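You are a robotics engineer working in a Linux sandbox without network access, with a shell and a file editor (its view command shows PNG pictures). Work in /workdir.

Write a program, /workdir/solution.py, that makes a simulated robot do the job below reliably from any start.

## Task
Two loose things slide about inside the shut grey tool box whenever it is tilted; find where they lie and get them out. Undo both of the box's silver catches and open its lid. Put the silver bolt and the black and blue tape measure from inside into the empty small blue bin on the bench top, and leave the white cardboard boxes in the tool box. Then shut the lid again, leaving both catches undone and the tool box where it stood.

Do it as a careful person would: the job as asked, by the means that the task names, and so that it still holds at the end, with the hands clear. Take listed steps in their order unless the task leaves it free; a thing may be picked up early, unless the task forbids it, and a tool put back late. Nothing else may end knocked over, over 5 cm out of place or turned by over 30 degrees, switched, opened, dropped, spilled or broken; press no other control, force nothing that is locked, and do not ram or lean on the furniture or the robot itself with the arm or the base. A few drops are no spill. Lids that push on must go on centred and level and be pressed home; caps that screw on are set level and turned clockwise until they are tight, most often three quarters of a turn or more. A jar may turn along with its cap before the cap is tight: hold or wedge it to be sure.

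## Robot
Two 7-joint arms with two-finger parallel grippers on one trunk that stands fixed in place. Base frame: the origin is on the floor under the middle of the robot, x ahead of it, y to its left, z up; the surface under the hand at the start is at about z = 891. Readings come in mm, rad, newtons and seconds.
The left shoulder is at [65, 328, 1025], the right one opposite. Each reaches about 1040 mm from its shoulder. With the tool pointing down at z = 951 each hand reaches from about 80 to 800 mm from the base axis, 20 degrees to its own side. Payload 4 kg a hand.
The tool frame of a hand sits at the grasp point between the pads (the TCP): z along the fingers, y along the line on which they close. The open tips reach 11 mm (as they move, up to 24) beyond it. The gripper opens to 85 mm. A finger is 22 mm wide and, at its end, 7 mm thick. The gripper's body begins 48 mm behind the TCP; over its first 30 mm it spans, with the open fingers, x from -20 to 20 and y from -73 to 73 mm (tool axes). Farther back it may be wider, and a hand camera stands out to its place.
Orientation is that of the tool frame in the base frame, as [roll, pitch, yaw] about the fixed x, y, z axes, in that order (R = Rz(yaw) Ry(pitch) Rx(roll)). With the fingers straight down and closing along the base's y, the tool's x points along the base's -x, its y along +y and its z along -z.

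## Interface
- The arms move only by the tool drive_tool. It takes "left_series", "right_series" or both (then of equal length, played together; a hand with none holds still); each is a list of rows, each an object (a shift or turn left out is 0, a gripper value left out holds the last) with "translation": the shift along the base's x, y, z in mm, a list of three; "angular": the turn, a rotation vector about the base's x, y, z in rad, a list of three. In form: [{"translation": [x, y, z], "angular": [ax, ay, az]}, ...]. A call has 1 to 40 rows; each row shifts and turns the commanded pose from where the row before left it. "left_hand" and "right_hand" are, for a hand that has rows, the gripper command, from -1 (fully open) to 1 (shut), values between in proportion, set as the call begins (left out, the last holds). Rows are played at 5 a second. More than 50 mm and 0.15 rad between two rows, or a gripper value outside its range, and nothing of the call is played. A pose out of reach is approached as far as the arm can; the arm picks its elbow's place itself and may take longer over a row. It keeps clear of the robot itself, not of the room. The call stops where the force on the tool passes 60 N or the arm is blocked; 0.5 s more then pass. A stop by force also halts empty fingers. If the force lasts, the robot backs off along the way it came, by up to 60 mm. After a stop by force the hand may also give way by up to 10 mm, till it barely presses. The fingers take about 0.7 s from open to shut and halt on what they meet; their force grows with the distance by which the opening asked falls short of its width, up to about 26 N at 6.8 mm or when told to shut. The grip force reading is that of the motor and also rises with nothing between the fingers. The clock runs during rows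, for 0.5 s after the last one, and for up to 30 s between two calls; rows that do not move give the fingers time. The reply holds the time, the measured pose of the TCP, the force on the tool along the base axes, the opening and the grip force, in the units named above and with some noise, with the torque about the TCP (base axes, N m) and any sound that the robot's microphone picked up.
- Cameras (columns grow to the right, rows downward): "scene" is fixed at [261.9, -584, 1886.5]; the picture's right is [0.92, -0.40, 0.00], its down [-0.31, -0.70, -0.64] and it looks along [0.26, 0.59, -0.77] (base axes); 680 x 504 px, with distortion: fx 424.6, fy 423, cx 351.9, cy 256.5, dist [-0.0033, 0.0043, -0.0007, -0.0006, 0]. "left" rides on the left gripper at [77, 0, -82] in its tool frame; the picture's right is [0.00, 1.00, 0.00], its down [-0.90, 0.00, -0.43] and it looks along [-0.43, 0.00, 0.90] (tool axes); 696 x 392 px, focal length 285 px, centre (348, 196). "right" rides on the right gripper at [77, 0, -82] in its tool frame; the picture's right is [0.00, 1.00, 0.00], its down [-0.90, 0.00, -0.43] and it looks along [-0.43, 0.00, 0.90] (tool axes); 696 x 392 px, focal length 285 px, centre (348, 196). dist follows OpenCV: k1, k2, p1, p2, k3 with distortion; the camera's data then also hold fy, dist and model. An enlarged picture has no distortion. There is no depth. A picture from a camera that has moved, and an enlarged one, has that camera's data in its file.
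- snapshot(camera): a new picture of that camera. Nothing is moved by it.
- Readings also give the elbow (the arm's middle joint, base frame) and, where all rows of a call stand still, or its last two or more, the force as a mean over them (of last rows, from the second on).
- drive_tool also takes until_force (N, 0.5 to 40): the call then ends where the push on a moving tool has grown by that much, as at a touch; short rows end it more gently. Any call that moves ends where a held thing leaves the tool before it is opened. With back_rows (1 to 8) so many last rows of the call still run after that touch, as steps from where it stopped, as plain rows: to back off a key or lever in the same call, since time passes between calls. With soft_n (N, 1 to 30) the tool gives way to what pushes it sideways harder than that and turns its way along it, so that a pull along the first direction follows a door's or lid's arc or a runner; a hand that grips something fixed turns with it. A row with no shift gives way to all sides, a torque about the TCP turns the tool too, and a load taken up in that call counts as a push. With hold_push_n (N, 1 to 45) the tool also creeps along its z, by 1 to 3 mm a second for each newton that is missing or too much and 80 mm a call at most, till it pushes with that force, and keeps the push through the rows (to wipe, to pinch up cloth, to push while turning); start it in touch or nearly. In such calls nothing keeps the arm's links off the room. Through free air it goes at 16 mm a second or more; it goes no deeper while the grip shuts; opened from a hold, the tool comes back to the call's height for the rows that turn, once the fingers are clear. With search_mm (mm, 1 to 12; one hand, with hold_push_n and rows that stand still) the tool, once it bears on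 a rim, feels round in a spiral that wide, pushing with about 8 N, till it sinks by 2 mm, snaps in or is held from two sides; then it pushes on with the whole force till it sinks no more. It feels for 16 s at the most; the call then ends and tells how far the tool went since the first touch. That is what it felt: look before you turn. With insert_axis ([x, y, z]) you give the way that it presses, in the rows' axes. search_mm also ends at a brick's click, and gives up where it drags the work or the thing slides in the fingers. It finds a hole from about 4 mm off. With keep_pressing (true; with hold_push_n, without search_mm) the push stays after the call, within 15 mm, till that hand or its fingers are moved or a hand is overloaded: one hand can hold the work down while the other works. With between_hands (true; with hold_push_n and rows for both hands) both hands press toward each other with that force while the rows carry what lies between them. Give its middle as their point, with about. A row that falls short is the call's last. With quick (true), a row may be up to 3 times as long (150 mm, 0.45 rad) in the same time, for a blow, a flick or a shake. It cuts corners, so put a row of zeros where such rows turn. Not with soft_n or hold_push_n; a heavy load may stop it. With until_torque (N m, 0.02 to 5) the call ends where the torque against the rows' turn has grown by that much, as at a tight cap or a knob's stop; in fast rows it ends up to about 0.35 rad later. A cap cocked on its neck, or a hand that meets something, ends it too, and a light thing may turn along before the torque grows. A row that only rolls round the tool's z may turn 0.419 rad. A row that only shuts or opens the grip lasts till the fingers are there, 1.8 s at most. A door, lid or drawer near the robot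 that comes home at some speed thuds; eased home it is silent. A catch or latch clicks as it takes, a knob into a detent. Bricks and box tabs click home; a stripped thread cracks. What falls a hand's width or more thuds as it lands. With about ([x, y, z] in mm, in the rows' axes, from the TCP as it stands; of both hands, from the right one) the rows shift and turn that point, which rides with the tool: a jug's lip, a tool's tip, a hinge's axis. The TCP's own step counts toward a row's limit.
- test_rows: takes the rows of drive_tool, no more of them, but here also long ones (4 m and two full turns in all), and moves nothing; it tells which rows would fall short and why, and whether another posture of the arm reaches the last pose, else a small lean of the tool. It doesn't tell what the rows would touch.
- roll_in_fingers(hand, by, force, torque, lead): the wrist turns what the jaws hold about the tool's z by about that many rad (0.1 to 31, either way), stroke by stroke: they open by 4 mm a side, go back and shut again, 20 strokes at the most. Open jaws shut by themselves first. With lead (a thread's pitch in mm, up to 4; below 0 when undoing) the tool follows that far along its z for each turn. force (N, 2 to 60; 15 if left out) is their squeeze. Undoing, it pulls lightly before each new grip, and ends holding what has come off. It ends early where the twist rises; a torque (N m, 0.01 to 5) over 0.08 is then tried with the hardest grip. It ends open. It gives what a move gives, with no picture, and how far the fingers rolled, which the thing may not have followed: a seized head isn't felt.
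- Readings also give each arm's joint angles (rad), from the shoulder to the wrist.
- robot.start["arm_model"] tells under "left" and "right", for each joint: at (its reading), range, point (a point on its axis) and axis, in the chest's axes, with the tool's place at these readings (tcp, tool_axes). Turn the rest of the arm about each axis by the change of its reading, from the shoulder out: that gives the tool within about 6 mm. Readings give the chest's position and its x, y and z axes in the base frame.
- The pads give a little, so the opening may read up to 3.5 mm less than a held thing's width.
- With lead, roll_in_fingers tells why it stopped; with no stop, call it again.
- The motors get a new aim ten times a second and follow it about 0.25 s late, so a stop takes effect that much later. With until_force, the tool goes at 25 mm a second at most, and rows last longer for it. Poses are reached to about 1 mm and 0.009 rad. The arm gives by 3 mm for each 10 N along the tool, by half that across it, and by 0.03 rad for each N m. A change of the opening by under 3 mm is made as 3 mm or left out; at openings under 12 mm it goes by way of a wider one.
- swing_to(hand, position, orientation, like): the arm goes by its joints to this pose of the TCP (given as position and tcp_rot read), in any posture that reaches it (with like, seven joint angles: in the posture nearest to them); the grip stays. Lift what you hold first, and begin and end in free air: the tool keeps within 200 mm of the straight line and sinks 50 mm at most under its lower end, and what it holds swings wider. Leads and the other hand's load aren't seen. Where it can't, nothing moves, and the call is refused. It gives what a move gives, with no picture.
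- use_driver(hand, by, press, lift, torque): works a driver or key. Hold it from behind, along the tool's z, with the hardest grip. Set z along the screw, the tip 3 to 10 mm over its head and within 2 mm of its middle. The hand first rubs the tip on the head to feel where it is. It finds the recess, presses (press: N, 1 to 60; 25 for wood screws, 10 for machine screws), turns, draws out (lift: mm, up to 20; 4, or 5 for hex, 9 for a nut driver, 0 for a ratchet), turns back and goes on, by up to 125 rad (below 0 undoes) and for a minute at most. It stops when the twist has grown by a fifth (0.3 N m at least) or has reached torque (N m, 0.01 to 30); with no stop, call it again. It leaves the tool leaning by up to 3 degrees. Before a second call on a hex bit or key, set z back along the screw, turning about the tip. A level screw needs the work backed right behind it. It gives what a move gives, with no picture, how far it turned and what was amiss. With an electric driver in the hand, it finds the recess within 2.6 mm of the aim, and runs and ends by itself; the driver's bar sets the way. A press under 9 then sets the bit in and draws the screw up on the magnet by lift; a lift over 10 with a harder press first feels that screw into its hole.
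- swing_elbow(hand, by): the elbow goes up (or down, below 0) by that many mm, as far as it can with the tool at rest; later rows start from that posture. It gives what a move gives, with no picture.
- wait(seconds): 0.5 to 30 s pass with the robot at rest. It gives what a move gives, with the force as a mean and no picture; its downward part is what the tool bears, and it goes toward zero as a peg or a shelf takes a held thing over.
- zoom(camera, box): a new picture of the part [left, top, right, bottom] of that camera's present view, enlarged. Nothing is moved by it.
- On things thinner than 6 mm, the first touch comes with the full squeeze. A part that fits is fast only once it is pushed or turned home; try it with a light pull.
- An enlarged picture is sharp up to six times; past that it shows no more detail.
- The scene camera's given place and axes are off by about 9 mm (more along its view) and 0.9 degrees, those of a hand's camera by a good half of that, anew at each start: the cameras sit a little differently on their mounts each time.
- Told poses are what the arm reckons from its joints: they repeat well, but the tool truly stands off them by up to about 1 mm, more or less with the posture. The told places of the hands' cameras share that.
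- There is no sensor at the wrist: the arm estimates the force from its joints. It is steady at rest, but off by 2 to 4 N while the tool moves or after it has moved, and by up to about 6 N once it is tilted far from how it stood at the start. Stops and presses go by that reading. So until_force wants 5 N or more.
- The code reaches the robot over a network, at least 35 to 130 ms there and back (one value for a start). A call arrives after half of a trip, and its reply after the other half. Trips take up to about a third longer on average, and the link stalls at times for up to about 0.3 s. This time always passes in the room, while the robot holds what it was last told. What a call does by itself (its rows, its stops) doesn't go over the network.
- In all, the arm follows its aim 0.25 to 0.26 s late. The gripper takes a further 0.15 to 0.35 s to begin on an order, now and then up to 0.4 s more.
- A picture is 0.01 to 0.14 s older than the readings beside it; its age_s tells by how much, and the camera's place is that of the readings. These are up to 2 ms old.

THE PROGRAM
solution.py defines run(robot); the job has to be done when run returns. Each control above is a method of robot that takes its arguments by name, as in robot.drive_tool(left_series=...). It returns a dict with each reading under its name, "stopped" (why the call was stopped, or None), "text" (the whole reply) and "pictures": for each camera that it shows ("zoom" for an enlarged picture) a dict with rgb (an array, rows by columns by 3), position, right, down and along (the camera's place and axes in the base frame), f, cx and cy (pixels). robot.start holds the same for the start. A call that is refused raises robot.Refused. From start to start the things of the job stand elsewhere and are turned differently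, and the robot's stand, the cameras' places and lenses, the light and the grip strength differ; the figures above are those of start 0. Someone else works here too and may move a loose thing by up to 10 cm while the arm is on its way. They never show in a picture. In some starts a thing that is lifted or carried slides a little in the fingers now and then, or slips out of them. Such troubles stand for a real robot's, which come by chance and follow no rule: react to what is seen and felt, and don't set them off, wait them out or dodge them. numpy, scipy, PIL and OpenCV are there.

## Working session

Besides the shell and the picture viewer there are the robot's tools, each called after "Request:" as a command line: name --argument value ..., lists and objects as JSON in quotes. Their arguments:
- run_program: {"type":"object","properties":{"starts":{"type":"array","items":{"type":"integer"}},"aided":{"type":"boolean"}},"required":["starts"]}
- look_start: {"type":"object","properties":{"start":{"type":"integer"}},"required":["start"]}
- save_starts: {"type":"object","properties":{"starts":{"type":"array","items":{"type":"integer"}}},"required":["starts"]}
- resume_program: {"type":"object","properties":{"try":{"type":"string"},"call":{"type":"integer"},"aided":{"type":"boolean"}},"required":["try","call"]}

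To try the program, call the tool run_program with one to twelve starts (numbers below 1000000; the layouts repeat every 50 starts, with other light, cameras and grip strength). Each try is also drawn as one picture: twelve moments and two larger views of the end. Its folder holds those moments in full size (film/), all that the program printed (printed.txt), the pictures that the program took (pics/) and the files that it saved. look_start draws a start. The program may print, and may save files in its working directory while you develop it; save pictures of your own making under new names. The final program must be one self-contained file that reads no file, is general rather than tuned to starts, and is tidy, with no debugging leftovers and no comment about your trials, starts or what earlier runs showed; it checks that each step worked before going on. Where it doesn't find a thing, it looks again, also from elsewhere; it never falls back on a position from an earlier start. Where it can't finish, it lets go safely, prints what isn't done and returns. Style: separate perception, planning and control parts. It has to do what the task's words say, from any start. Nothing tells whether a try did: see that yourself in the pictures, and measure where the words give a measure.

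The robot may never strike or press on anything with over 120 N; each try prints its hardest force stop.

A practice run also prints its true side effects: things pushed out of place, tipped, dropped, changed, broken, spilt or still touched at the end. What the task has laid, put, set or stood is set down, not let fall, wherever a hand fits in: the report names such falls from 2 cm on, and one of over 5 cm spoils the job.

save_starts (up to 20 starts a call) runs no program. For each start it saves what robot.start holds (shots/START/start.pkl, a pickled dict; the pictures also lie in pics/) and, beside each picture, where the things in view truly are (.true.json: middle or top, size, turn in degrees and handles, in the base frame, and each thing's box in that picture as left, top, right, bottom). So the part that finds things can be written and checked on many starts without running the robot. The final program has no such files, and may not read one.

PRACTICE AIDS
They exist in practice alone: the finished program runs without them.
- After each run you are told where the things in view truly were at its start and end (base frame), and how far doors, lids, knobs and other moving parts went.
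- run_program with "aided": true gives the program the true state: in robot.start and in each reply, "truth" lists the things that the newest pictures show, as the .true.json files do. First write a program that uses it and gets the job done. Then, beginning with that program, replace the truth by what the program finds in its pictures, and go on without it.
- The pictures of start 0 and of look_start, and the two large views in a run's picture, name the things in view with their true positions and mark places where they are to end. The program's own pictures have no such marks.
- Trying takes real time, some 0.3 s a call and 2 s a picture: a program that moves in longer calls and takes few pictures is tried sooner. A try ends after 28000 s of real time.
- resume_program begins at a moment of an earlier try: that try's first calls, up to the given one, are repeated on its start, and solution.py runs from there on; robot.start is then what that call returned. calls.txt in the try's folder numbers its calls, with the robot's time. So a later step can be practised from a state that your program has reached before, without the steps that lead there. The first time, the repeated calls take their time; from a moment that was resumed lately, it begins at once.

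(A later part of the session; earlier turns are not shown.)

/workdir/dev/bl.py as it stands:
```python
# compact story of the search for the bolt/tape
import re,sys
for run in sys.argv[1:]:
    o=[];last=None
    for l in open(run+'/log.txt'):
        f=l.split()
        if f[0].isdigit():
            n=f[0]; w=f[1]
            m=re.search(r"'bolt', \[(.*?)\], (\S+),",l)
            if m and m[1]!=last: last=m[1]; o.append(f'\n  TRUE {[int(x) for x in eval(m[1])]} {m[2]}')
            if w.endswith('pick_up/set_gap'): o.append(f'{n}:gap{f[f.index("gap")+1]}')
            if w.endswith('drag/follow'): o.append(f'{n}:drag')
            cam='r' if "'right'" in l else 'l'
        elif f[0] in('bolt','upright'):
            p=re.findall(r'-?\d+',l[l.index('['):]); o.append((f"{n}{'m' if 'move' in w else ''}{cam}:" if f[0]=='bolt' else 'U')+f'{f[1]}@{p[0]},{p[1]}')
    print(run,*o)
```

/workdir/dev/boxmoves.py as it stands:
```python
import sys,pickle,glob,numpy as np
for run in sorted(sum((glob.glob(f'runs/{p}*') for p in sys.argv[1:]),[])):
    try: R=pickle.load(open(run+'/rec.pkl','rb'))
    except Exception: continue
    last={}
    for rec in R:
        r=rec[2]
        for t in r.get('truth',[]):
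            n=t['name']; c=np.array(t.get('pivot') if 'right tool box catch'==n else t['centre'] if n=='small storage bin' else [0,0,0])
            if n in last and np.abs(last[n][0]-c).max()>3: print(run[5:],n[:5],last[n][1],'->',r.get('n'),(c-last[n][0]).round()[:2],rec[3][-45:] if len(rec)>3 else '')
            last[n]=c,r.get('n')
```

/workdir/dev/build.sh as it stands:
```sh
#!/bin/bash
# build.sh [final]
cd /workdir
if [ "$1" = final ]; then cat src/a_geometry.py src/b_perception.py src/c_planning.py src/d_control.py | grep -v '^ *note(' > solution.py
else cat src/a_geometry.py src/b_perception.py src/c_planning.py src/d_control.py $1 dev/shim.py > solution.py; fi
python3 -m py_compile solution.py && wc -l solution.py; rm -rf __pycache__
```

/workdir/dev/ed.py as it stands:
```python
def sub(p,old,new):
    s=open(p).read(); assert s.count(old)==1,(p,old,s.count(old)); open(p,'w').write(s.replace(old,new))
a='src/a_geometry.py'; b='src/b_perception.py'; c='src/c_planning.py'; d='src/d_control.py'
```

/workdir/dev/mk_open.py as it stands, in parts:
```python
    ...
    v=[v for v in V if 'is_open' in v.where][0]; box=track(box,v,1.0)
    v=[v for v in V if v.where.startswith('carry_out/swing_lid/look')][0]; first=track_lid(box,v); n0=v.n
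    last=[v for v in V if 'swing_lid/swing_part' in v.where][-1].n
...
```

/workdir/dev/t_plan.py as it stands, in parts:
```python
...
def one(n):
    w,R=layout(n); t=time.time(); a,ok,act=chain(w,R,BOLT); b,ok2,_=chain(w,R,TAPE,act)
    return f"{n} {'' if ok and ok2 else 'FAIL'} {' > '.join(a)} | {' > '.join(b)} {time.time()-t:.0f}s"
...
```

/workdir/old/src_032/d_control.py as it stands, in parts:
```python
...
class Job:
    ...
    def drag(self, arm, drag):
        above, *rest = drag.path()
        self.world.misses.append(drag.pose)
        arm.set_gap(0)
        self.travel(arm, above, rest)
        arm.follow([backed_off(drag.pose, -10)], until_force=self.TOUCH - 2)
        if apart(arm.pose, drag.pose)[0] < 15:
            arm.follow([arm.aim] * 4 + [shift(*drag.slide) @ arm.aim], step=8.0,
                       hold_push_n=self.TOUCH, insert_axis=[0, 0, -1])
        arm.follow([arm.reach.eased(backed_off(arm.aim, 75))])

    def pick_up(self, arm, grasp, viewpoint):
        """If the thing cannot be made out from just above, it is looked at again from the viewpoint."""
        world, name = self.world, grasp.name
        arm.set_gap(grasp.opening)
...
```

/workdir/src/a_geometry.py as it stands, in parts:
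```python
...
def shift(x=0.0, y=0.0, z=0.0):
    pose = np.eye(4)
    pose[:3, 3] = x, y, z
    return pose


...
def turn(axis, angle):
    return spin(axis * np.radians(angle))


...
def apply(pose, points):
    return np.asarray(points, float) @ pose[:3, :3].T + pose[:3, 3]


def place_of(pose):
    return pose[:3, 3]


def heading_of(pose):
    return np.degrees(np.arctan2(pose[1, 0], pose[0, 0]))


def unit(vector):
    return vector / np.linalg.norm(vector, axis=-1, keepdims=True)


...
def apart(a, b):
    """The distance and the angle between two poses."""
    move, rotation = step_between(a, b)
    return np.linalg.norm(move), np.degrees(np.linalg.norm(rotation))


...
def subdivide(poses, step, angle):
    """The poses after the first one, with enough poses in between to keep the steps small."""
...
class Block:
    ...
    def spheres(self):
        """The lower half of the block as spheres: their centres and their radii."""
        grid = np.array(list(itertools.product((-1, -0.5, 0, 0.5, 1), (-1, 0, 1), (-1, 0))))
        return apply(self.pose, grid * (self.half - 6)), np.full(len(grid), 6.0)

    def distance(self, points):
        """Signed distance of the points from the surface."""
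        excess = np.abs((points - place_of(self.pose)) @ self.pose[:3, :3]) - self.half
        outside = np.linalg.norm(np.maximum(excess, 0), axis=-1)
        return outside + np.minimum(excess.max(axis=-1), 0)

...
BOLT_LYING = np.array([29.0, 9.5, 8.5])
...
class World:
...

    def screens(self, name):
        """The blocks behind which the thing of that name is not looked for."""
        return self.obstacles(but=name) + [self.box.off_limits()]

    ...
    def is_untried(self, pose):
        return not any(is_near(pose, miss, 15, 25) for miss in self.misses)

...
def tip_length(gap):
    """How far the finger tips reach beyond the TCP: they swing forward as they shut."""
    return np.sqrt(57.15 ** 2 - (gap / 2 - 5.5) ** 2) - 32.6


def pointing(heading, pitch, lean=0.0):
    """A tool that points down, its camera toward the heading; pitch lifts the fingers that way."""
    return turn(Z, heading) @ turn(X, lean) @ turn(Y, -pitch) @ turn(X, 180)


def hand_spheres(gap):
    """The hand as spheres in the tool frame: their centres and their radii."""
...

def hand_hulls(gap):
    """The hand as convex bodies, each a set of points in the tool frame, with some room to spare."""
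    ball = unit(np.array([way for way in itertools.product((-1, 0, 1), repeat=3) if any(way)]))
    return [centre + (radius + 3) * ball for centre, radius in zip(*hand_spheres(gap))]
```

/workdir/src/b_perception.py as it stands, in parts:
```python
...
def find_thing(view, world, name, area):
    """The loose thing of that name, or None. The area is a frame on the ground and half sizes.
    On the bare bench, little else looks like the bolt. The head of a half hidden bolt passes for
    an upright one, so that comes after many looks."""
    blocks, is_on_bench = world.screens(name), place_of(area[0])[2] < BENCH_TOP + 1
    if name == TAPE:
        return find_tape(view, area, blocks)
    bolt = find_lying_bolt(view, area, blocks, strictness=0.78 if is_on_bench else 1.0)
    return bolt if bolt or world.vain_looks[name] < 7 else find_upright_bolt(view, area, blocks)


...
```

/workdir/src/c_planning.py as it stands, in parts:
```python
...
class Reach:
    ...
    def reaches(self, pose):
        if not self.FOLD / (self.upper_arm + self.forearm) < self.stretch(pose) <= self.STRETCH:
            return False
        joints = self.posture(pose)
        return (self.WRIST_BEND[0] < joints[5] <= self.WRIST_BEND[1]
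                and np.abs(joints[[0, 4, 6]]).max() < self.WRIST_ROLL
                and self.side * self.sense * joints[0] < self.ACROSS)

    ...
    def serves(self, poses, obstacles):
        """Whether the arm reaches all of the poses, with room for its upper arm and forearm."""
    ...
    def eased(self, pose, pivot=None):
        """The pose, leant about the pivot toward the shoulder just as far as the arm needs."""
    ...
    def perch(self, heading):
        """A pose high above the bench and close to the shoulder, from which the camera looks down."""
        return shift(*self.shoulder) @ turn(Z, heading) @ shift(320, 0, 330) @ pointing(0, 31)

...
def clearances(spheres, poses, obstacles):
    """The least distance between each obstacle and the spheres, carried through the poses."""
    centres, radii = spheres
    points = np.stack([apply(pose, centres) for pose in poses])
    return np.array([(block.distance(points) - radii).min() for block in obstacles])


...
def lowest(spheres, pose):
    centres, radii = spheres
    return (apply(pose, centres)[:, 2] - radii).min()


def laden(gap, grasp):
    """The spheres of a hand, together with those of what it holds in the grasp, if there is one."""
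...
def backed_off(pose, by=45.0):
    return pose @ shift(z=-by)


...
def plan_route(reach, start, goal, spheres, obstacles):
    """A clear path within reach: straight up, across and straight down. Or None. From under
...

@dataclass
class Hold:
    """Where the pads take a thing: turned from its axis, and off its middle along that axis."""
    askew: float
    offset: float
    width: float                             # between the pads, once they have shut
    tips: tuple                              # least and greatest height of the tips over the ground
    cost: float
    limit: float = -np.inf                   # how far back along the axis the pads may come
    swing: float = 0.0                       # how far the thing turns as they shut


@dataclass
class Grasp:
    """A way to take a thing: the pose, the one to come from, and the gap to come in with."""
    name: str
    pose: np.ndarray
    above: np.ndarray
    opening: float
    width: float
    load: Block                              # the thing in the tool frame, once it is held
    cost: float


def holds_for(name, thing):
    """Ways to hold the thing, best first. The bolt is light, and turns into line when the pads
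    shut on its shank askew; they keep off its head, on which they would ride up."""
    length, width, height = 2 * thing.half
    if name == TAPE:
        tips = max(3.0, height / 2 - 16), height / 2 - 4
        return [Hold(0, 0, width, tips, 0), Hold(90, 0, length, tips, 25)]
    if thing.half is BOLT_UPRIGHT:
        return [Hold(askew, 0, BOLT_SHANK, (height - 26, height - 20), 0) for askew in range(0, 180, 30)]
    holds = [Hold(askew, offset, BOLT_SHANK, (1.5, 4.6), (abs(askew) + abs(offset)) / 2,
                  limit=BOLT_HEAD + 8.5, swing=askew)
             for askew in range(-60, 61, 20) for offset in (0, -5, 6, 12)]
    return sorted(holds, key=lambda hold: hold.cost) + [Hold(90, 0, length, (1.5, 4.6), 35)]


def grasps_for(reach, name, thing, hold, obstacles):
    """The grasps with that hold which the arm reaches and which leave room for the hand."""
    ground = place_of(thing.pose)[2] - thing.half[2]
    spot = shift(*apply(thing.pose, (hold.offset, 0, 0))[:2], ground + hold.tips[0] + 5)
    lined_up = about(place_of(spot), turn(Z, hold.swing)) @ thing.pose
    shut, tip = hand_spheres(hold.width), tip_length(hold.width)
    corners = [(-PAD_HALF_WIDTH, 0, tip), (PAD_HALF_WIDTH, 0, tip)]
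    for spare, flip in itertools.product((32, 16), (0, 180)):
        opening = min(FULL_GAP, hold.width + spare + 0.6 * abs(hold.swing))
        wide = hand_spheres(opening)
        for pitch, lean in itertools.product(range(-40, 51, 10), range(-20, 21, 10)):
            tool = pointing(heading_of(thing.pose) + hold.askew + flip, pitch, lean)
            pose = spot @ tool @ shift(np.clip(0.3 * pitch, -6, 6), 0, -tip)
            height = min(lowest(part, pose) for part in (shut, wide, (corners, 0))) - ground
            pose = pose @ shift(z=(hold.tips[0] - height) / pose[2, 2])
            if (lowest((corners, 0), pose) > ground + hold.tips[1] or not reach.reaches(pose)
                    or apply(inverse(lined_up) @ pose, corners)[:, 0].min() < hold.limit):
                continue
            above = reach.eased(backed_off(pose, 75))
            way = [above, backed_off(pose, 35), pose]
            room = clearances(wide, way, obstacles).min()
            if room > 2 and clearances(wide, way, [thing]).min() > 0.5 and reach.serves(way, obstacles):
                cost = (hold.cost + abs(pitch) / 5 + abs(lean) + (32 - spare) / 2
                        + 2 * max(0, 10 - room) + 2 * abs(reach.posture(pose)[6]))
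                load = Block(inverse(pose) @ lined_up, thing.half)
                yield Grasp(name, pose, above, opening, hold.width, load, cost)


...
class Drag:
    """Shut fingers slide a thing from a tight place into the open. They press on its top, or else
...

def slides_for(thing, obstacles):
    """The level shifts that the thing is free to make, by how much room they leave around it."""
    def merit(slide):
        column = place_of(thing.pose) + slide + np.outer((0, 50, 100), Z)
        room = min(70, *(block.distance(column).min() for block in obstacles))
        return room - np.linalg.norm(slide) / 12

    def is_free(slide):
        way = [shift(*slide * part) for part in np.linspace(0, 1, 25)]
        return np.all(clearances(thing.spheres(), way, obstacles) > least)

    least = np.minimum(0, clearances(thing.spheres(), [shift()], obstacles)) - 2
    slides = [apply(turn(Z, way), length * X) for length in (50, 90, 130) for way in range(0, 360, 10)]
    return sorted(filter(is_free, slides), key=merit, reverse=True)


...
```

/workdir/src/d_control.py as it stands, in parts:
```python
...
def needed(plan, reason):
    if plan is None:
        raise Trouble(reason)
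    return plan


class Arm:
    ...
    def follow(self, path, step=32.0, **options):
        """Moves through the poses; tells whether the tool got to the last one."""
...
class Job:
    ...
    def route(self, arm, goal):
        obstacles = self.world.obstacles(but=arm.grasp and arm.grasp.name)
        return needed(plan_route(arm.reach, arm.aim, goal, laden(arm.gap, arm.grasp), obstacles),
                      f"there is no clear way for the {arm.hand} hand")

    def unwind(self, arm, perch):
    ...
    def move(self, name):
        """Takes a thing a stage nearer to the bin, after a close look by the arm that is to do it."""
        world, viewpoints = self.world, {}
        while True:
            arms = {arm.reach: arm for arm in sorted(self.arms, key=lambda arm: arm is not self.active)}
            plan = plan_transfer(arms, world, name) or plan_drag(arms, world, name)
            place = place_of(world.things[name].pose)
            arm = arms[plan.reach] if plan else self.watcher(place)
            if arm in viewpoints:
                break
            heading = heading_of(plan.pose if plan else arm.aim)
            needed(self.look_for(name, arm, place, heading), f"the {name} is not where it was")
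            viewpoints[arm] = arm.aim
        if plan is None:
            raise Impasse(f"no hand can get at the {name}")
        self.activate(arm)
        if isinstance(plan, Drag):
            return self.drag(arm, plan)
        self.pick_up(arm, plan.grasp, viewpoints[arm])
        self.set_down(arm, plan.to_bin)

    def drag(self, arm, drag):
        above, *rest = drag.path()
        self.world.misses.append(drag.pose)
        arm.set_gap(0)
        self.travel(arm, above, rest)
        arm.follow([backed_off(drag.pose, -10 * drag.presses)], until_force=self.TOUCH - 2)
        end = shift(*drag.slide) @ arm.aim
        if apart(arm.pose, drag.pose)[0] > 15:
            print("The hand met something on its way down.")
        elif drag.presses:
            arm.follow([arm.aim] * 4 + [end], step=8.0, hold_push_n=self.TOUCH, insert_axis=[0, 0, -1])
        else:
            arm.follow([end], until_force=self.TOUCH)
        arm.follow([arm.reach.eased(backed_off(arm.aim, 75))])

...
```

View /workdir/m.png

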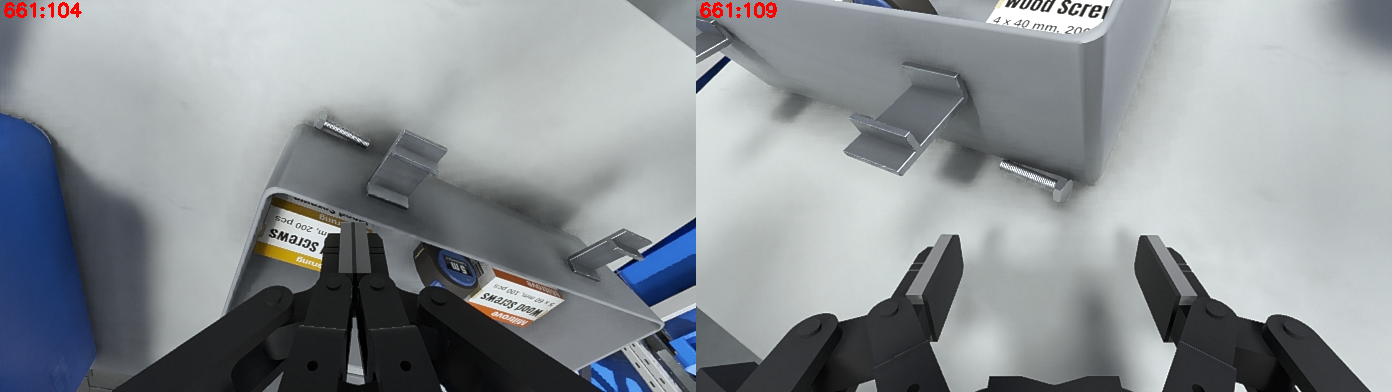

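```bash
cd /workdir && python3 - <<'E'
exec(open('dev/ed.py').read())
sub(c,'''            if room > 2 and clearances(wide, way, [thing]).min() > 0.5 and reach.serves(way, obstacles):
''','''            if (room > 2 and clearances(empty, [pose], obstacles).min() > -3
                    and clearances(wide, way, [thing]).min() > 0.5 and reach.serves(way, obstacles)):
''')
sub(c,'''    shut, tip = hand_spheres(hold.width), tip_length(hold.width)
''','''    shut, empty, tip = hand_spheres(hold.width), hand_spheres(0), tip_length(hold.width)
''')
sub(c,'''    """The grasps with that hold which the arm reaches and which leave room for the hand."""
''','''    """The grasps with that hold which the arm reaches, with room for the hand to come and shut."""
''')
s=open(c).read(); i=s.index('def slides_for'); 
s=s[:i]+'''def slides_for(thing, obstacles, headings, lengths):
    """The level shifts that the thing is free to make, by how much room they leave around it."""
    def merit(slide):
        column = place_of(thing.pose) + slide + np.outer((0, 50, 100), Z)
        room = min(70, *(block.distance(column).min() for block in obstacles))
        return room - np.linalg.norm(slide) / 12

    def is_free(slide):
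        way = [shift(*slide * part) for part in np.linspace(0, 1, 25)]
        return np.all(clearances(thing.spheres(), way, obstacles) > least)

    least = np.minimum(0, clearances(thing.spheres(), [shift()], obstacles)) - 2
    slides = [apply(turn(Z, heading), length * X) for length in lengths for heading in headings]
    return sorted(filter(is_free, slides), key=merit, reverse=True)


def touches_at(points, heading):
    """The poses in which the shut finger tips come down to the points, the most upright first."""
    hand = hand_spheres(0)
    tilts = sorted(itertools.product(range(-50, 51, 10), repeat=2), key=lambda tilt: np.hypot(*tilt))
    for tilt, point, roll in itertools.product(tilts[:81], points, sorted(range(-180, 180, 30), key=abs)):
        pose = pointing(heading + roll, *tilt) @ shift(z=-tip_length(0))
        yield shift(*point - lowest(hand, pose) * Z) @ pose


def first_possible(reaches, world, name, touches, slides, presses):
    """The drag by the best slide for which one of the arms has room from one of the touches."""
    def is_possible(drag):
        if not drag.reach.reaches(drag.pose) or clearances(hand, [drag.pose], obstacles).min() < 1.5:
            return False
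        path = drag.path()
        return (drag.reach.serves(path, obstacles)
                and clearances(hand, path[:1] + subdivide(path, 15, 5), obstacles).min() > 1.4
                and all(plan_route(drag.reach, drag.reach.perch(0), end, hand, obstacles)
                        for end in (path[0], path[-1])))

    obstacles, hand = world.obstacles(but=name), hand_spheres(0)
    drags = (Drag(reach, pose, 0 * X, presses) for pose in touches if world.is_untried(pose)
             for reach in reaches)
    drags = list(itertools.islice(filter(is_possible, drags), 12))
    return next(filter(is_possible, (replace(drag, slide=slide) for slide in slides for drag in drags)), None)
'''
open('/tmp/draft.py','w').write(s)
E
```

```text
(no output)
```

```bash
cd /workdir && python3 - <<'E'
exec(open('dev/ed.py').read())
s=open(c).read(); i=s.index('@dataclass\nclass Drag'); 
s=s[:i]+'''@dataclass
class Drag:
    """Shut fingers slide a thing from a tight place into the open. They press on its top, or else
    push it from behind."""
    reach: Reach
    pose: np.ndarray
    slide: np.ndarray
    presses: bool

    def path(self):
        end = shift(*self.slide) @ self.pose
        return [self.reach.eased(backed_off(self.pose, 75)), self.pose, end,
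                self.reach.eased(backed_off(end, 75))]

    def is_possible(self, obstacles):
        def is_clear(poses):
            return clearances(SHUT_HAND, poses, obstacles).min() > 1.5

        if not (self.reach.reaches(self.pose) and is_clear([self.pose])):
            return False
        path = self.path()
        return (self.reach.serves(path, obstacles) and is_clear(path[:1] + subdivide(path, 15, 5))
                and all(plan_route(self.reach, end, self.reach.perch(0), SHUT_HAND, obstacles)
                        for end in (path[0], path[-1])))


def slides_for(world, name, headings, lengths):
    """The level shifts that the thing is free to make, by how much room they leave around it."""
    def merit(slide):
        column = place_of(thing.pose) + slide + np.outer((0, 50, 100), Z)
        room = min(70, *(block.distance(column).min() for block in obstacles))
        return room - np.linalg.norm(slide) / 12

    def is_free(slide):
        way = [shift(*slide * part) for part in np.linspace(0, 1, 25)]
        return np.all(clearances(thing.spheres(), way, obstacles) > least)

    thing, obstacles = world.things[name], world.screens(name)
    least = np.minimum(0, clearances(thing.spheres(), [shift()], obstacles)) - 2
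    slides = [apply(turn(Z, heading), length * X) for length in lengths for heading in headings]
    return sorted(filter(is_free, slides), key=merit, reverse=True)


def touches_at(points, heading):
    """The poses in which the shut finger tips come down to the points, the most upright first."""
    tilts = sorted(itertools.product(range(-50, 51, 10), repeat=2), key=np.linalg.norm)[:89]
    for tilt, point, roll in itertools.product(tilts, points, sorted(range(-180, 180, 30), key=abs)):
        pose = pointing(heading + roll, *tilt) @ shift(z=-tip_length(0))
        yield shift(*point - lowest(SHUT_HAND, pose) * Z) @ pose


def plan_press(reaches, world, name):
    """A drag in which the fingers press on the top of the thing. Or None."""
    thing, obstacles = world.things[name], world.obstacles(but=name)
    spread = np.minimum(19, thing.half - 9.5) * (X + Y)
    offsets = sorted({tuple(spread * way) for way in (0 * X, X, -X, Y, -Y)}, key=np.linalg.norm)
    poses = touches_at(apply(thing.pose, thing.half * Z + offsets), heading_of(world.box.frame))
    touches = (Drag(reach, pose, 0 * X, True) for pose in filter(world.is_untried, poses)
               for reach in reaches)
    touches = list(itertools.islice((touch for touch in touches if touch.is_possible(obstacles)), 12))
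    slides = slides_for(world, name, range(0, 360, 10), (50, 90, 130))[:40]
    drags = (replace(touch, slide=slide) for slide in slides for touch in touches)
    return next((drag for drag in drags if drag.is_possible(obstacles)), None)


def plan_sweep(reaches, world, name):
    """A drag in which the fingers push the thing end on, along the wall that it lies by. Or None."""
    thing, obstacles = world.things[name], world.obstacles(but=name)
    wall = heading_of(min(obstacles, key=lambda block: block.distance(place_of(thing.pose))).pose)
    slides = slides_for(world, name, wall + np.arange(0, 360, 90), range(70, 350, 50))
    for slide in [slide for slide in slides if abs(unit(slide) @ thing.pose[:3, 0]) > 0.8][:5]:
        behind = place_of(thing.pose) - (thing.half[0] + 24) * unit(slide)
        poses = touches_at(behind + np.outer((0, 4, -4), np.cross(Z, unit(slide))), wall)
        for pose, reach in itertools.product(filter(world.is_untried, poses), reaches):
            drag = Drag(reach, pose, slide, False)
            if drag.is_possible(obstacles):
                return drag
    return None


def plan_drag(reaches, world, name):
    """A drag of the thing by one of the arms, rather by the first. Or None. The bolt rolls out
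    from under fingers that press on it at a slant, so it is then rather pushed."""
    press = plan_press(reaches, world, name)
    if world.things[name].half is BOLT_LYING and not (press and press.pose[2, 2] < -0.93):
        return plan_sweep(reaches, world, name) or press
    return press
'''
open(c,'w').write(s)
sub(c,'''    shut, empty, tip = hand_spheres(hold.width), hand_spheres(0), tip_length(hold.width)
''','''    shut, tip = hand_spheres(hold.width), tip_length(hold.width)
''')
sub(c,'clearances(empty, [pose]','clearances(SHUT_HAND, [pose]')
sub(a,'''def hand_hulls(gap):''','''SHUT_HAND = hand_spheres(0)


def hand_hulls(gap):''')
sub(a,'''    def screens(self, name):
        """The blocks behind which the thing of that name is not looked for."""''','''    def bounds(self, name):
        """The blocks beyond which the thing of that name is neither looked for nor slid."""''')
for p in (b,c,d):
    s=open(p).read(); open(p,'w').write(s.replace('.screens(','.bounds('))
sub(d,'''        end = shift(*drag.slide) @ arm.aim
        if apart(arm.pose, drag.pose)[0] > 15:
            print("The hand met something on its way down.")
        elif drag.presses:
            arm.follow([arm.aim] * 4 + [end], step=8.0, hold_push_n=self.TOUCH, insert_axis=[0, 0, -1])
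        else:
            arm.follow([end], until_force=self.TOUCH)
''','''        if apart(arm.pose, drag.pose)[0] < 15:
            end = shift(*drag.slide) @ arm.aim
            if drag.presses:
                arm.follow([arm.aim] * 4 + [end], step=8.0, hold_push_n=self.TOUCH, insert_axis=[0, 0, -1])
            else:
                arm.follow([end], until_force=self.TOUCH)
            thing.pose = shift(*drag.slide / 2) @ thing.pose
''')
sub(d,'''    def drag(self, arm, drag):
''','''    def drag(self, arm, drag, thing):
        """The thing may or may not come along, so it is then looked for halfway."""
''')
sub(d,'self.drag(arm, plan)','self.drag(arm, plan, world.things[name])')
sub(d,'''        obstacles = self.world.obstacles(but=arm.grasp and arm.grasp.name)
        return needed(plan_route(arm.reach, arm.aim, goal, laden(arm.gap, arm.grasp), obstacles),
                      f"there is no clear way for the {arm.hand} hand")
''','''        """A clear path to the goal, by way of a perch if there is no direct one."""
        plan = partial(plan_route, arm.reach, spheres=laden(arm.gap, arm.grasp),
                       obstacles=self.world.obstacles(but=arm.grasp and arm.grasp.name))
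        perch, reason = arm.reach.perch(0), f"there is no clear way for the {arm.hand} hand"
        return plan(arm.aim, goal) or needed(plan(arm.aim, perch), reason) + needed(plan(perch, goal), reason)
''')
E
sed -i 's/\.screens(/.bounds(/' dev/*.py
export OMP_NUM_THREADS=1 OPENBLAS_NUM_THREADS=1; time python3 dev/t_land.py 42 64 106 151 0 1 14 15 18 26 45 54 56 71 74 91 104 112 126 136 140 152
```

```text
Counter({'drag': 16, 'FAIL': 6})
42 4 FAIL -80,-289,169 bin96,120 NONE
64 25 FAIL -63,-210,3 bin106,234 NONE
106 27 FAIL -114,-57,88 bin71,477 NONE
45 46 FAIL -161,-261,170 bin14,137 NONE
71 47 FAIL -114,-84,88 bin51,286 R dragS t50 [ 0. 70.]
112 9 FAIL -114,51,89 bin66,470 R dragS t50 [ -0. -70.]
151 36 drag -185,-234,170 bin-12,141 R dragP t48 [-47.  17.]
0 42 drag -114,-135,92 bin37,352 L dragS t50 [  -0. -120.]
1 23 drag -113,-150,88 bin82,379 L dragS t50 [  -0. -120.]
14 7 drag -225,-306,2 bin-37,136 R dragS t36 [70.  2.]
15 46 drag -114,-138,87 bin61,260 L dragS t50 [ -0. -70.]
18 44 drag -114,-50,91 bin83,371 R dragS t51 [  -0. -170.]
26 43 drag -115,-87,92 bin89,440 L dragP t40 [-32.  38.]
54 15 drag -6,-209,177 bin195,309 L dragS t31 [-170.    0.]
56 18 drag -113,-56,90 bin70,367 R dragS t51 [  -0. -170.]
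74 9 drag -192,-278,172 bin-11,140 R dragS t50 [-70.   6.]
91 36 drag -139,-207,160 bin33,168 R dragP t48 [-38.  32.]
104 35 drag -117,-85,96 bin57,406 R dragS t51 [  -0. -170.]
126 15 drag -114,-83,93 bin87,435 R dragS t50 [  -0. -220.]
136 49 drag -114,37,91 bin85,576 R dragP t31 [-90.   0.]
140 31 drag -190,-374,178 bin9,137 L dragS t44 [270.  -9.]
152 34 drag -115,-143,94 bin84,391 L dragS t50 [  -0. -170.]
real	6m1.406s
user	11m28.410s
sys	0m0.258s
```

```bash
cd /workdir && python3 - <<'E'
exec(open('dev/ed.py').read())
sub(c,'''    """The level shifts that the thing is free to make, by how much room they leave around it."""''','''    """The level shifts that the thing is free to make, by how much room they gain around it."""''')
sub(c,'''    return sorted(filter(is_free, slides), key=merit, reverse=True)
''','''    slides = [slide for slide in slides if merit(slide) > merit(0 * X) and is_free(slide)]
    return sorted(slides, key=merit, reverse=True)
''')
E
dev/build.sh dev/x_push.py
```

```text
2044 solution.py
```

Request:
run_program --starts '[640,661,668,675,644,646,649,654]' --aided true

```text
start 640: the program ran to its end; ended at 506 s after 184 calls; force stops 0; side effects: none; picture: runs/034_start640/film.png
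truly, at the start (base frame, mm): left tool box catch middle [484.0, 260.0, 1009.0], turned to 0.0 degrees (shut 0.0, open 80.0); right tool box catch middle [484.0, 40.0, 1009.0], turned to 0.0 degrees (shut 0.0, open 80.0); tool box lid middle [598.0, 150.0, 1057.0], turned to -0.0 degrees (shut 0.0, open 105.0); small storage bin middle [431.0, -249.0, 966.0], turned -176.0 degrees; tool box middle [603.0, 150.0, 954.0], turned -90.0 degrees
truly, at the end (base frame, mm): left tool box catch middle [469.0, 260.0, 979.0], turned to 80.0 degrees (shut 0.0, open 80.0); right tool box catch middle [469.0, 40.0, 979.0], turned to 80.0 degrees (shut 0.0, open 80.0); tool box lid middle [776.0, 150.0, 1110.0], turned to 105.0 degrees (shut 0.0, open 105.0); bolt middle [490.0, 107.0, 900.0], turned -87.0 degrees; small storage bin middle [431.0, -249.0, 966.0], turned -176.0 degrees; tape measure middle [600.0, 191.0, 928.0], turned -90.0 degrees
truly, parts that move: left tool box catch turns from 0 (shut) to 80 (open) degrees: 0 at the start, 0 to 80 on the way, 80 at the end; right tool box catch turns from 0 (shut) to 80 (open) degrees: 0 at the start, 0 to 80 on the way, 80 at the end; tool box lid turns from 0 (shut) to 105 (open) degrees: -0 at the start, -0 to 105 on the way, 105 at the end
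While trying to put the bolt into the bin: injected push of the bolt.
While trying to put the bolt into the bin: the left hand did not get to where it was sent.
While trying to put the bolt into the bin: no hand can get at the bolt.
While trying to put the bolt into the bin: no hand can get at the bolt.
Stopped: no hand can get at the bolt. Not done: put the bolt into the bin.

start 661: the program ran to its end; ended at 437 s after 174 calls; force stops 0; side effects: none; picture: runs/034_start661/film.png
truly, at the start (base frame, mm): left tool box catch middle [484.0, 360.0, 1009.0], turned to 0.0 degrees (shut 0.0, open 80.0); right tool box catch middle [484.0, 140.0, 1009.0], turned to 0.0 degrees (shut 0.0, open 80.0); tool box lid middle [598.0, 250.0, 1057.0], turned to -0.0 degrees (shut 0.0, open 105.0); small storage bin middle [406.0, -334.0, 966.0], turned -22.0 degrees
truly, at the end (base frame, mm): left tool box catch middle [470.0, 361.0, 979.0], turned to 80.0 degrees (shut 0.0, open 80.0); right tool box catch middle [470.0, 141.0, 979.0], turned to 80.0 degrees (shut 0.0, open 80.0); tool box lid middle [776.0, 251.0, 1110.0], turned to 105.0 degrees (shut 0.0, open 105.0); bolt middle [382.0, -392.0, 903.0], turned -108.0 degrees; small storage bin middle [406.0, -334.0, 966.0], turned -22.0 degrees; tape measure middle [600.0, 292.0, 928.0], turned -90.0 degrees
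truly, parts that move: left tool box catch turns from 0 (shut) to 80 (open) degrees: 0 at the start, 0 to 80 on the way, 80 at the end; right tool box catch turns from 0 (shut) to 80 (open) degrees: 0 at the start, 0 to 80 on the way, 80 at the end; tool box lid turns from 0 (shut) to 105 (open) degrees: -0 at the start, -0 to 105 on the way, 105 at the end
While trying to put the bolt into the bin: injected push of the bolt.
All steps are done. The tool box stands 1 mm and 0 degrees from where it stood.

start 668: the program ran to its end; ended at 288 s after 131 calls; force stops 0; side effects: none; picture: runs/034_start668/film.png
truly, at the start (base frame, mm): left tool box catch middle [484.0, 310.0, 1009.0], turned to 0.0 degrees (shut 0.0, open 80.0); right tool box catch middle [484.0, 90.0, 1009.0], turned to 0.0 degrees (shut 0.0, open 80.0); tool box lid middle [598.0, 200.0, 1057.0], turned to -0.0 degrees (shut 0.0, open 105.0); small storage bin middle [416.0, -224.0, 966.0], turned 174.0 degrees; tool box middle [603.0, 200.0, 954.0], turned -90.0 degrees
truly, at the end (base frame, mm): left tool box catch middle [469.0, 310.0, 979.0], turned to 80.0 degrees (shut 0.0, open 80.0); right tool box catch middle [469.0, 90.0, 979.0], turned to 80.0 degrees (shut 0.0, open 80.0); tool box lid middle [776.0, 200.0, 1110.0], turned to 105.0 degrees (shut 0.0, open 105.0); bolt middle [419.0, -331.0, 904.0], turned 64.0 degrees; small storage bin middle [423.0, -287.0, 966.0], turned 175.0 degrees; tape measure middle [599.0, 242.0, 928.0], turned -90.0 degrees
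truly, parts that move: left tool box catch turns from 0 (shut) to 80 (open) degrees: 0 at the start, 0 to 80 on the way, 80 at the end; right tool box catch turns from 0 (shut) to 80 (open) degrees: 0 at the start, 0 to 80 on the way, 80 at the end; tool box lid turns from 0 (shut) to 105 (open) degrees: -0 at the start, -0 to 105 on the way, 105 at the end
While trying to put the bolt into the bin: injected push of the bolt.
All steps are done. The tool box stands 0 mm and 0 degrees from where it stood.

start 675: the program ran to its end; ended at 361 s after 143 calls; force stops 0; side effects: none; picture: runs/034_start675/film.png
truly, at the start (base frame, mm): left tool box catch middle [484.0, 310.0, 1009.0], turned to 0.0 degrees (shut 0.0, open 80.0); right tool box catch middle [484.0, 90.0, 1009.0], turned to 0.0 degrees (shut 0.0, open 80.0); tool box lid middle [598.0, 200.0, 1057.0], turned to -0.0 degrees (shut 0.0, open 105.0); small storage bin middle [430.0, -245.0, 966.0], turned -8.0 degrees; tool box middle [603.0, 200.0, 954.0], turned -90.0 degrees
truly, at the end (base frame, mm): right tool box catch middle [469.0, 90.0, 979.0], turned to 80.0 degrees (shut 0.0, open 80.0); tool box lid middle [775.0, 200.0, 1110.0], turned to 105.0 degrees (shut 0.0, open 105.0); bolt middle [490.0, 49.0, 900.0], turned -87.0 degrees; small storage bin middle [430.0, -245.0, 966.0], turned -8.0 degrees; tape measure middle [599.0, 242.0, 928.0], turned -90.0 degrees
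truly, parts that move: left tool box catch turns from 0 (shut) to 80 (open) degrees: 0 at the start, 0 to 80 on the way, 80 at the end; right tool box catch turns from 0 (shut) to 80 (open) degrees: 0 at the start, 0 to 80 on the way, 80 at the end; tool box lid turns from 0 (shut) to 105 (open) degrees: -0 at the start, -0 to 105 on the way, 105 at the end
While trying to put the bolt into the bin: injected push of the bolt.
While trying to put the bolt into the bin: no hand can get at the bolt.
While trying to put the bolt into the bin: no hand can get at the bolt.
Stopped: no hand can get at the bolt. Not done: put the bolt into the bin.

start 644: the program ran to its end; ended at 345 s after 148 calls; force stops 0; side effects: none; picture: runs/034_start644/film.png
truly, at the start (base frame, mm): left tool box catch middle [484.0, 310.0, 1009.0], turned to 0.0 degrees (shut 0.0, open 80.0); right tool box catch middle [484.0, 90.0, 1009.0], turned to 0.0 degrees (shut 0.0, open 80.0); tool box lid middle [598.0, 200.0, 1057.0], turned to -0.0 degrees (shut 0.0, open 105.0); small storage bin middle [402.0, -222.0, 966.0], turned -14.0 degrees; tool box middle [603.0, 200.0, 954.0], turned -90.0 degrees
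truly, at the end (base frame, mm): left tool box catch middle [469.0, 310.0, 979.0], turned to 80.0 degrees (shut 0.0, open 80.0); right tool box catch middle [469.0, 90.0, 979.0], turned to 80.0 degrees (shut 0.0, open 80.0); tool box lid middle [776.0, 200.0, 1110.0], turned to 105.0 degrees (shut 0.0, open 105.0); bolt middle [392.0, -267.0, 901.0], turned 163.0 degrees; small storage bin middle [402.0, -222.0, 966.0], turned -14.0 degrees; tape measure middle [599.0, 242.0, 928.0], turned -90.0 degrees
truly, parts that move: left tool box catch turns from 0 (shut) to 80 (open) degrees: 0 at the start, 0 to 80 on the way, 80 at the end; right tool box catch turns from 0 (shut) to 80 (open) degrees: 0 at the start, 0 to 80 on the way, 80 at the end; tool box lid turns from 0 (shut) to 105 (open) degrees: -0 at the start, -0 to 105 on the way, 105 at the end
While trying to put the bolt into the bin: injected push of the bolt.
All steps are done. The tool box stands 3 mm and 0 degrees from where it stood.

start 646: the program ran to its end; ended at 309 s after 124 calls; force stops 0; side effects: none; picture: runs/034_start646/film.png
truly, at the start (base frame, mm): left tool box catch middle [484.0, 260.0, 1009.0], turned to 0.0 degrees (shut 0.0, open 80.0); right tool box catch middle [484.0, 40.0, 1009.0], turned to 0.0 degrees (shut 0.0, open 80.0); tool box lid middle [598.0, 150.0, 1057.0], turned to -0.0 degrees (shut 0.0, open 105.0); small storage bin middle [424.0, -249.0, 966.0], turned 172.0 degrees; tool box middle [603.0, 150.0, 954.0], turned -90.0 degrees
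truly, at the end (base frame, mm): left tool box catch middle [469.0, 260.0, 979.0], turned to 80.0 degrees (shut 0.0, open 80.0); right tool box catch middle [469.0, 40.0, 979.0], turned to 80.0 degrees (shut 0.0, open 80.0); tool box lid middle [775.0, 150.0, 1110.0], turned to 105.0 degrees (shut 0.0, open 105.0); bolt middle [490.0, 172.0, 900.0], turned -85.0 degrees; small storage bin middle [424.0, -249.0, 966.0], turned 172.0 degrees; tape measure middle [599.0, 192.0, 928.0], turned -90.0 degrees
truly, parts that move: left tool box catch turns from 0 (shut) to 80 (open) degrees: 0 at the start, 0 to 80 on the way, 80 at the end; right tool box catch turns from 0 (shut) to 80 (open) degrees: 0 at the start, 0 to 80 on the way, 80 at the end; tool box lid turns from 0 (shut) to 105 (open) degrees: -0 at the start, -0 to 105 on the way, 105 at the end
While trying to put the bolt into the bin: injected push of the bolt.
While trying to put the bolt into the bin: no hand can get at the bolt.
While trying to put the bolt into the bin: no hand can get at the bolt.
Stopped: no hand can get at the bolt. Not done: put the bolt into the bin.

start 649: the program ran to its end; ended at 314 s after 136 calls; force stops 0; side effects: none; picture: runs/034_start649/film.png
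truly, at the start (base frame, mm): left tool box catch middle [484.0, 360.0, 1009.0], turned to 0.0 degrees (shut 0.0, open 80.0); right tool box catch middle [484.0, 140.0, 1009.0], turned to 0.0 degrees (shut 0.0, open 80.0); tool box lid middle [598.0, 250.0, 1057.0], turned to -0.0 degrees (shut 0.0, open 105.0); small storage bin middle [400.0, -289.0, 966.0], turned -11.0 degrees
truly, at the end (base frame, mm): left tool box catch middle [484.0, 387.0, 979.0], turned to 80.0 degrees (shut 0.0, open 80.0); right tool box catch middle [480.0, 167.0, 979.0], turned to 80.0 degrees (shut 0.0, open 80.0); tool box lid middle [788.0, 271.0, 1110.0], turned to 105.0 degrees (shut 0.0, open 105.0); bolt middle [392.0, -214.0, 904.0], turned 165.0 degrees; small storage bin middle [400.0, -289.0, 966.0], turned -11.0 degrees; tape measure middle [613.0, 316.0, 928.0], turned -91.0 degrees
truly, parts that move: left tool box catch turns from 0 (shut) to 80 (open) degrees: 0 at the start, 0 to 80 on the way, 80 at the end; right tool box catch turns from 0 (shut) to 80 (open) degrees: 0 at the start, 0 to 80 on the way, 80 at the end; tool box lid turns from 0 (shut) to 105 (open) degrees: -0 at the start, -0 to 105 on the way, 105 at the end
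While trying to put the bolt into the bin: injected push of the bolt.
All steps are done. The tool box stands 1 mm and 0 degrees from where it stood.

start 654: the program ran to its end; ended at 378 s after 155 calls; force stops 0; side effects: none; picture: runs/034_start654/film.png
truly, at the start (base frame, mm): left tool box catch middle [484.0, 310.0, 1009.0], turned to 0.0 degrees (shut 0.0, open 80.0); right tool box catch middle [484.0, 90.0, 1009.0], turned to 0.0 degrees (shut 0.0, open 80.0); tool box lid middle [598.0, 200.0, 1057.0], turned to -0.0 degrees (shut 0.0, open 105.0); small storage bin middle [423.0, -210.0, 966.0], turned -13.0 degrees; tool box middle [603.0, 200.0, 954.0], turned -90.0 degrees
truly, at the end (base frame, mm): left tool box catch middle [469.0, 310.0, 979.0], turned to 80.0 degrees (shut 0.0, open 80.0); right tool box catch middle [469.0, 90.0, 979.0], turned to 80.0 degrees (shut 0.0, open 80.0); tool box lid middle [776.0, 200.0, 1110.0], turned to 105.0 degrees (shut 0.0, open 105.0); bolt middle [437.0, -154.0, 903.0], turned 170.0 degrees; small storage bin middle [423.0, -210.0, 966.0], turned -13.0 degrees; tape measure middle [600.0, 242.0, 928.0], turned -90.0 degrees
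truly, parts that move: left tool box catch turns from 0 (shut) to 80 (open) degrees: 0 at the start, 0 to 80 on the way, 80 at the end; right tool box catch turns from 0 (shut) to 80 (open) degrees: 0 at the start, 0 to 80 on the way, 80 at the end; tool box lid turns from 0 (shut) to 105 (open) degrees: -0 at the start, -0 to 105 on the way, 105 at the end
While trying to put the bolt into the bin: injected push of the bolt.
All steps are done. The tool box stands 1 mm and 0 degrees from where it stood.
```

```bash
cd /workdir; python3 dev/boxmoves.py 034; f(){ sed -E 's/carry_out\///; s/ q \[[^]]*\]//; s/the force on the tool changed by as much as was asked.*/FORCE/' | cut -c1-150; }; for s in 649 668 640 646 675; do python3 dev/bl.py runs/034_start$s | cut -c1-170 | tail -n +3 | head -5; grep -E "drag/follow|pick_up/(follow|set_gap)" runs/034_start$s/log.txt | f | tail -n +5; done
```

```text
034_start649 right 111 -> 119 [10. 27.] carry_out/move/set_down/look/picture
034_start668 small 73 -> 96 [  7. -63.] nd/inspect_bin/look_at/look_from/look/picture
  TRUE [492, 97, 900] 83.0 98r:1.34@492,93 102r:0.89@491,94 106mr:0.93@492,98 107:gap78.3 111mr:1.06@491,97 113:gap6.3 
  TRUE [391, -213, 1073] 165.0 
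  TRUE [392, -214, 904] 165.0 128r:1.2@392,-214 133r:1.01@391,-214
107 move/pick_up/set_gap r t 251.4 [433.0, -12.2, 1036.6] F [1.5, 2.3, -1.2] gap 78.3 0.0 
112 move/pick_up/follow r t 267.7 [477.8, 77.4, 916.0] F [-0.3, 1.2, -0.8] gap 78.3 0.0 
113 move/pick_up/set_gap r t 269.4 [477.3, 78.3, 919.8] F [-3.1, 2.3, 4.4] gap 6.3 29.1 
114 move/pick_up/follow r t 270.8 [434.7, 61.1, 968.5] F [0.2, 2.9, -2.1] gap 6.3 29.7 
  TRUE [424, -75, 900] 44.0 100r:1.14@425,-76 104r:1.03@424,-75 108mr:1.08@422,-77 109:gap42.3 113mr:1.17@423,-77 115:gap9.7 
  TRUE [421, -331, 1072] 64.0 
  TRUE [419, -331, 904] 64.0 129r:1.42@419,-330
109 move/pick_up/set_gap r t 242.7 [412.7, -134.4, 1079.3] F [-0.3, 0.0, 0.0] gap 42.3 0.1 
114 move/pick_up/follow r t 255.2 [422.2, -75.7, 916.9] F [-0.1, -0.7, 0.3] gap 42.3 0.1 
115 move/pick_up/set_gap r t 256.6 [422.2, -75.7, 917.1] F [-0.2, -0.5, 0.5] gap 9.7 29.2 
116 move/pick_up/follow r t 258.0 [421.9, -75.2, 987.6] F [-0.8, -1.0, -1.6] gap 9.7 29.0 
  TRUE [491, 97, 900] -85.0 98l:1.01@492,90 102l:0.82@492,89 107ml:1.01@491,88 112:drag 113:drag 114:drag 
  TRUE [488, 101, 900] -87.0 124l:0.98@487,101 128l:0.86@487,100 132ml:0.89@487,106 137:drag 138:drag 139:drag 
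  TRUE [490, 107, 900] -87.0 146l:0.76@488,111 150l:0.85@491,100 154ml:0.93@490,100 161mr:0.73@492,108 168r:1.0@492,105 175ml:0.85@489,109 182mr:1.1@495,105
112 move/drag/follow l t 251.6 [474.0, 106.7, 928.7] F [-0.7, -0.9, -0.8] gap 0.0 16.6 ["stopped in row 3 (left hand): FORCE
113 move/drag/follow l t 255.6 [392.9, 135.7, 911.6] F [5.5, -3.0, 10.8] gap 0.0 17.0 
114 move/drag/follow l t 257.1 [341.0, 137.9, 963.1] F [0.3, -1.6, -0.2] gap 0.0 16.8 
137 move/drag/follow l t 324.6 [476.4, 121.8, 930.5] F [-1.5, -1.6, 1.6] gap 0.0 16.5 ["stopped in row 4 (left hand): FORCE
138 move/drag/follow l t 328.6 [410.7, 176.1, 914.7] F [3.3, -4.5, 7.7] gap 0.0 16.3 
139 move/drag/follow l t 330.5 [369.1, 186.5, 972.3] F [-0.7, -1.4, -1.2] gap 0.0 16.8 
  TRUE [490, 172, 900] -85.0 100r:1.31@491,168 104r:1.19@491,171 111ml:1.08@494,172 118l:1.09@492,172 122ml:0.92@492,173
  TRUE [489, 51, 900] -88.0 99r:1.26@491,44 103r:0.91@491,45 107mr:1.04@490,46 112:drag 113:drag 114:drag 
  TRUE [490, 49, 900] -87.0 121r:0.9@490,48 125r:1.24@491,48 129mr:1.04@493,42 137r:1.21@492,47 141mr:1.08@493,42
112 move/drag/follow r t 259.1 [478.3, 47.2, 924.4] F [2.5, -1.8, 0.4] gap 0.0 20.3 ["stopped in row 4 (right hand): FORCE
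113 move/drag/follow r t 263.1 [401.3, 3.0, 912.4] F [7.4, 1.1, 4.9] gap 0.0 21.0 
114 move/drag/follow r t 264.5 [350.9, 1.0, 965.2] F [3.8, -1.6, -0.6] gap 0.0 20.4 
```

```bash
cd /workdir && f(){ sed -E 's/carry_out\///; s/ q \[[^]]*\]//; s/the force on the tool changed by as much as was asked.*/FORCE/' | cut -c1-150; }; for s in 661 644 654; do python3 dev/bl.py runs/034_start$s | cut -c1-170 | tail -n +3 | head -4; grep -E "drag/follow" runs/034_start$s/log.txt | f ; done; grep -B3 -A1 "travel.*stopped" runs/034_start640/log.txt | f
```

```text
  TRUE [492, 102, 900] 84.0 97l:0.96@489,95 101l:0.86@490,106 108mr:0.83@491,100 113:drag 114:drag 115:drag 
  TRUE [484, 98, 899] 90.0 124r:1.12@485,98 128r:0.96@485,108 131mr:0.7@485,98 136:drag 137:drag 138:drag 
  TRUE [483, 49, 899] 101.0 146r:1.18@483,51 150mr:1.08@483,49 151:gap65.9 155mr:0.85@483,61 157:gap10.1 
  TRUE [384, -392, 1071] -108.0 
113 move/drag/follow r t 264.8 [473.6, 80.1, 929.5] F [0.5, 1.0, 3.2] gap 0.0 19.1 ["stopped in row 3 (right hand): FORCE
114 move/drag/follow r t 268.8 [396.5, 35.1, 912.0] F [5.1, 3.5, 7.8] gap 0.0 18.9 
115 move/drag/follow r t 270.1 [346.9, 34.3, 967.1] F [1.5, 1.8, 1.1] gap 0.0 18.7 
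136 move/drag/follow r t 340.9 [467.4, 153.7, 922.4] F [0.4, -0.3, 2.4] gap 0.0 18.5 
137 move/drag/follow r t 346.4 [466.6, 33.6, 922.6] F [1.5, 3.3, 1.6] gap 0.0 18.6 
138 move/drag/follow r t 347.8 [410.1, 33.3, 971.3] F [1.7, -0.6, -0.1] gap 0.0 18.9 
  TRUE [491, 220, 900] -85.0 99r:1.24@492,215 103r:1.22@493,219 107mr:1.14@491,219 112:drag 113:drag 114:drag 
  TRUE [478, 216, 897] -93.0 121r:1.15@480,217 125mr:1.1@478,217 126:gap85.1 130mr:0.74@483,215 132:gap57.6 
  TRUE [391, -267, 1068] 162.0 
  TRUE [392, -267, 901] 163.0 146r:1.43@393,-268
112 move/drag/follow r t 252.4 [473.9, 239.4, 929.7] F [-0.7, 0.7, 0.9] gap 0.0 31.5 ["stopped in row 3 (right hand): FORCE
113 move/drag/follow r t 255.3 [429.9, 223.7, 912.2] F [3.4, 3.3, 6.6] gap 0.0 32.4 
114 move/drag/follow r t 256.7 [378.3, 222.5, 962.6] F [0.0, 0.2, -2.1] gap 0.0 32.1 
  TRUE [490, 49, 900] 83.0 99r:1.3@491,46 103r:1.03@490,44 107mr:1.14@490,41 112:drag 113:drag 114:drag 
  TRUE [484, 47, 899] 88.0 121r:1.19@485,48 125r:1.02@486,48 129mr:1.19@484,48 130:gap85.0 135mr:1.08@486,47 137:gap57.7 
  TRUE [437, -152, 1070] 170.0 
  TRUE [437, -154, 903] 170.0 152r:1.34@439,-153
112 move/drag/follow r t 262.5 [478.5, 48.6, 924.9] F [-2.6, -1.2, 3.0] gap 0.0 16.1 ["stopped in row 4 (right hand): FORCE
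113 move/drag/follow r t 266.5 [396.4, 18.4, 912.1] F [3.2, 2.2, 6.2] gap 0.0 15.6 
114 move/drag/follow r t 267.9 [345.7, 17.9, 965.3] F [-1.0, 0.5, -0.4] gap 0.0 16.1 
```

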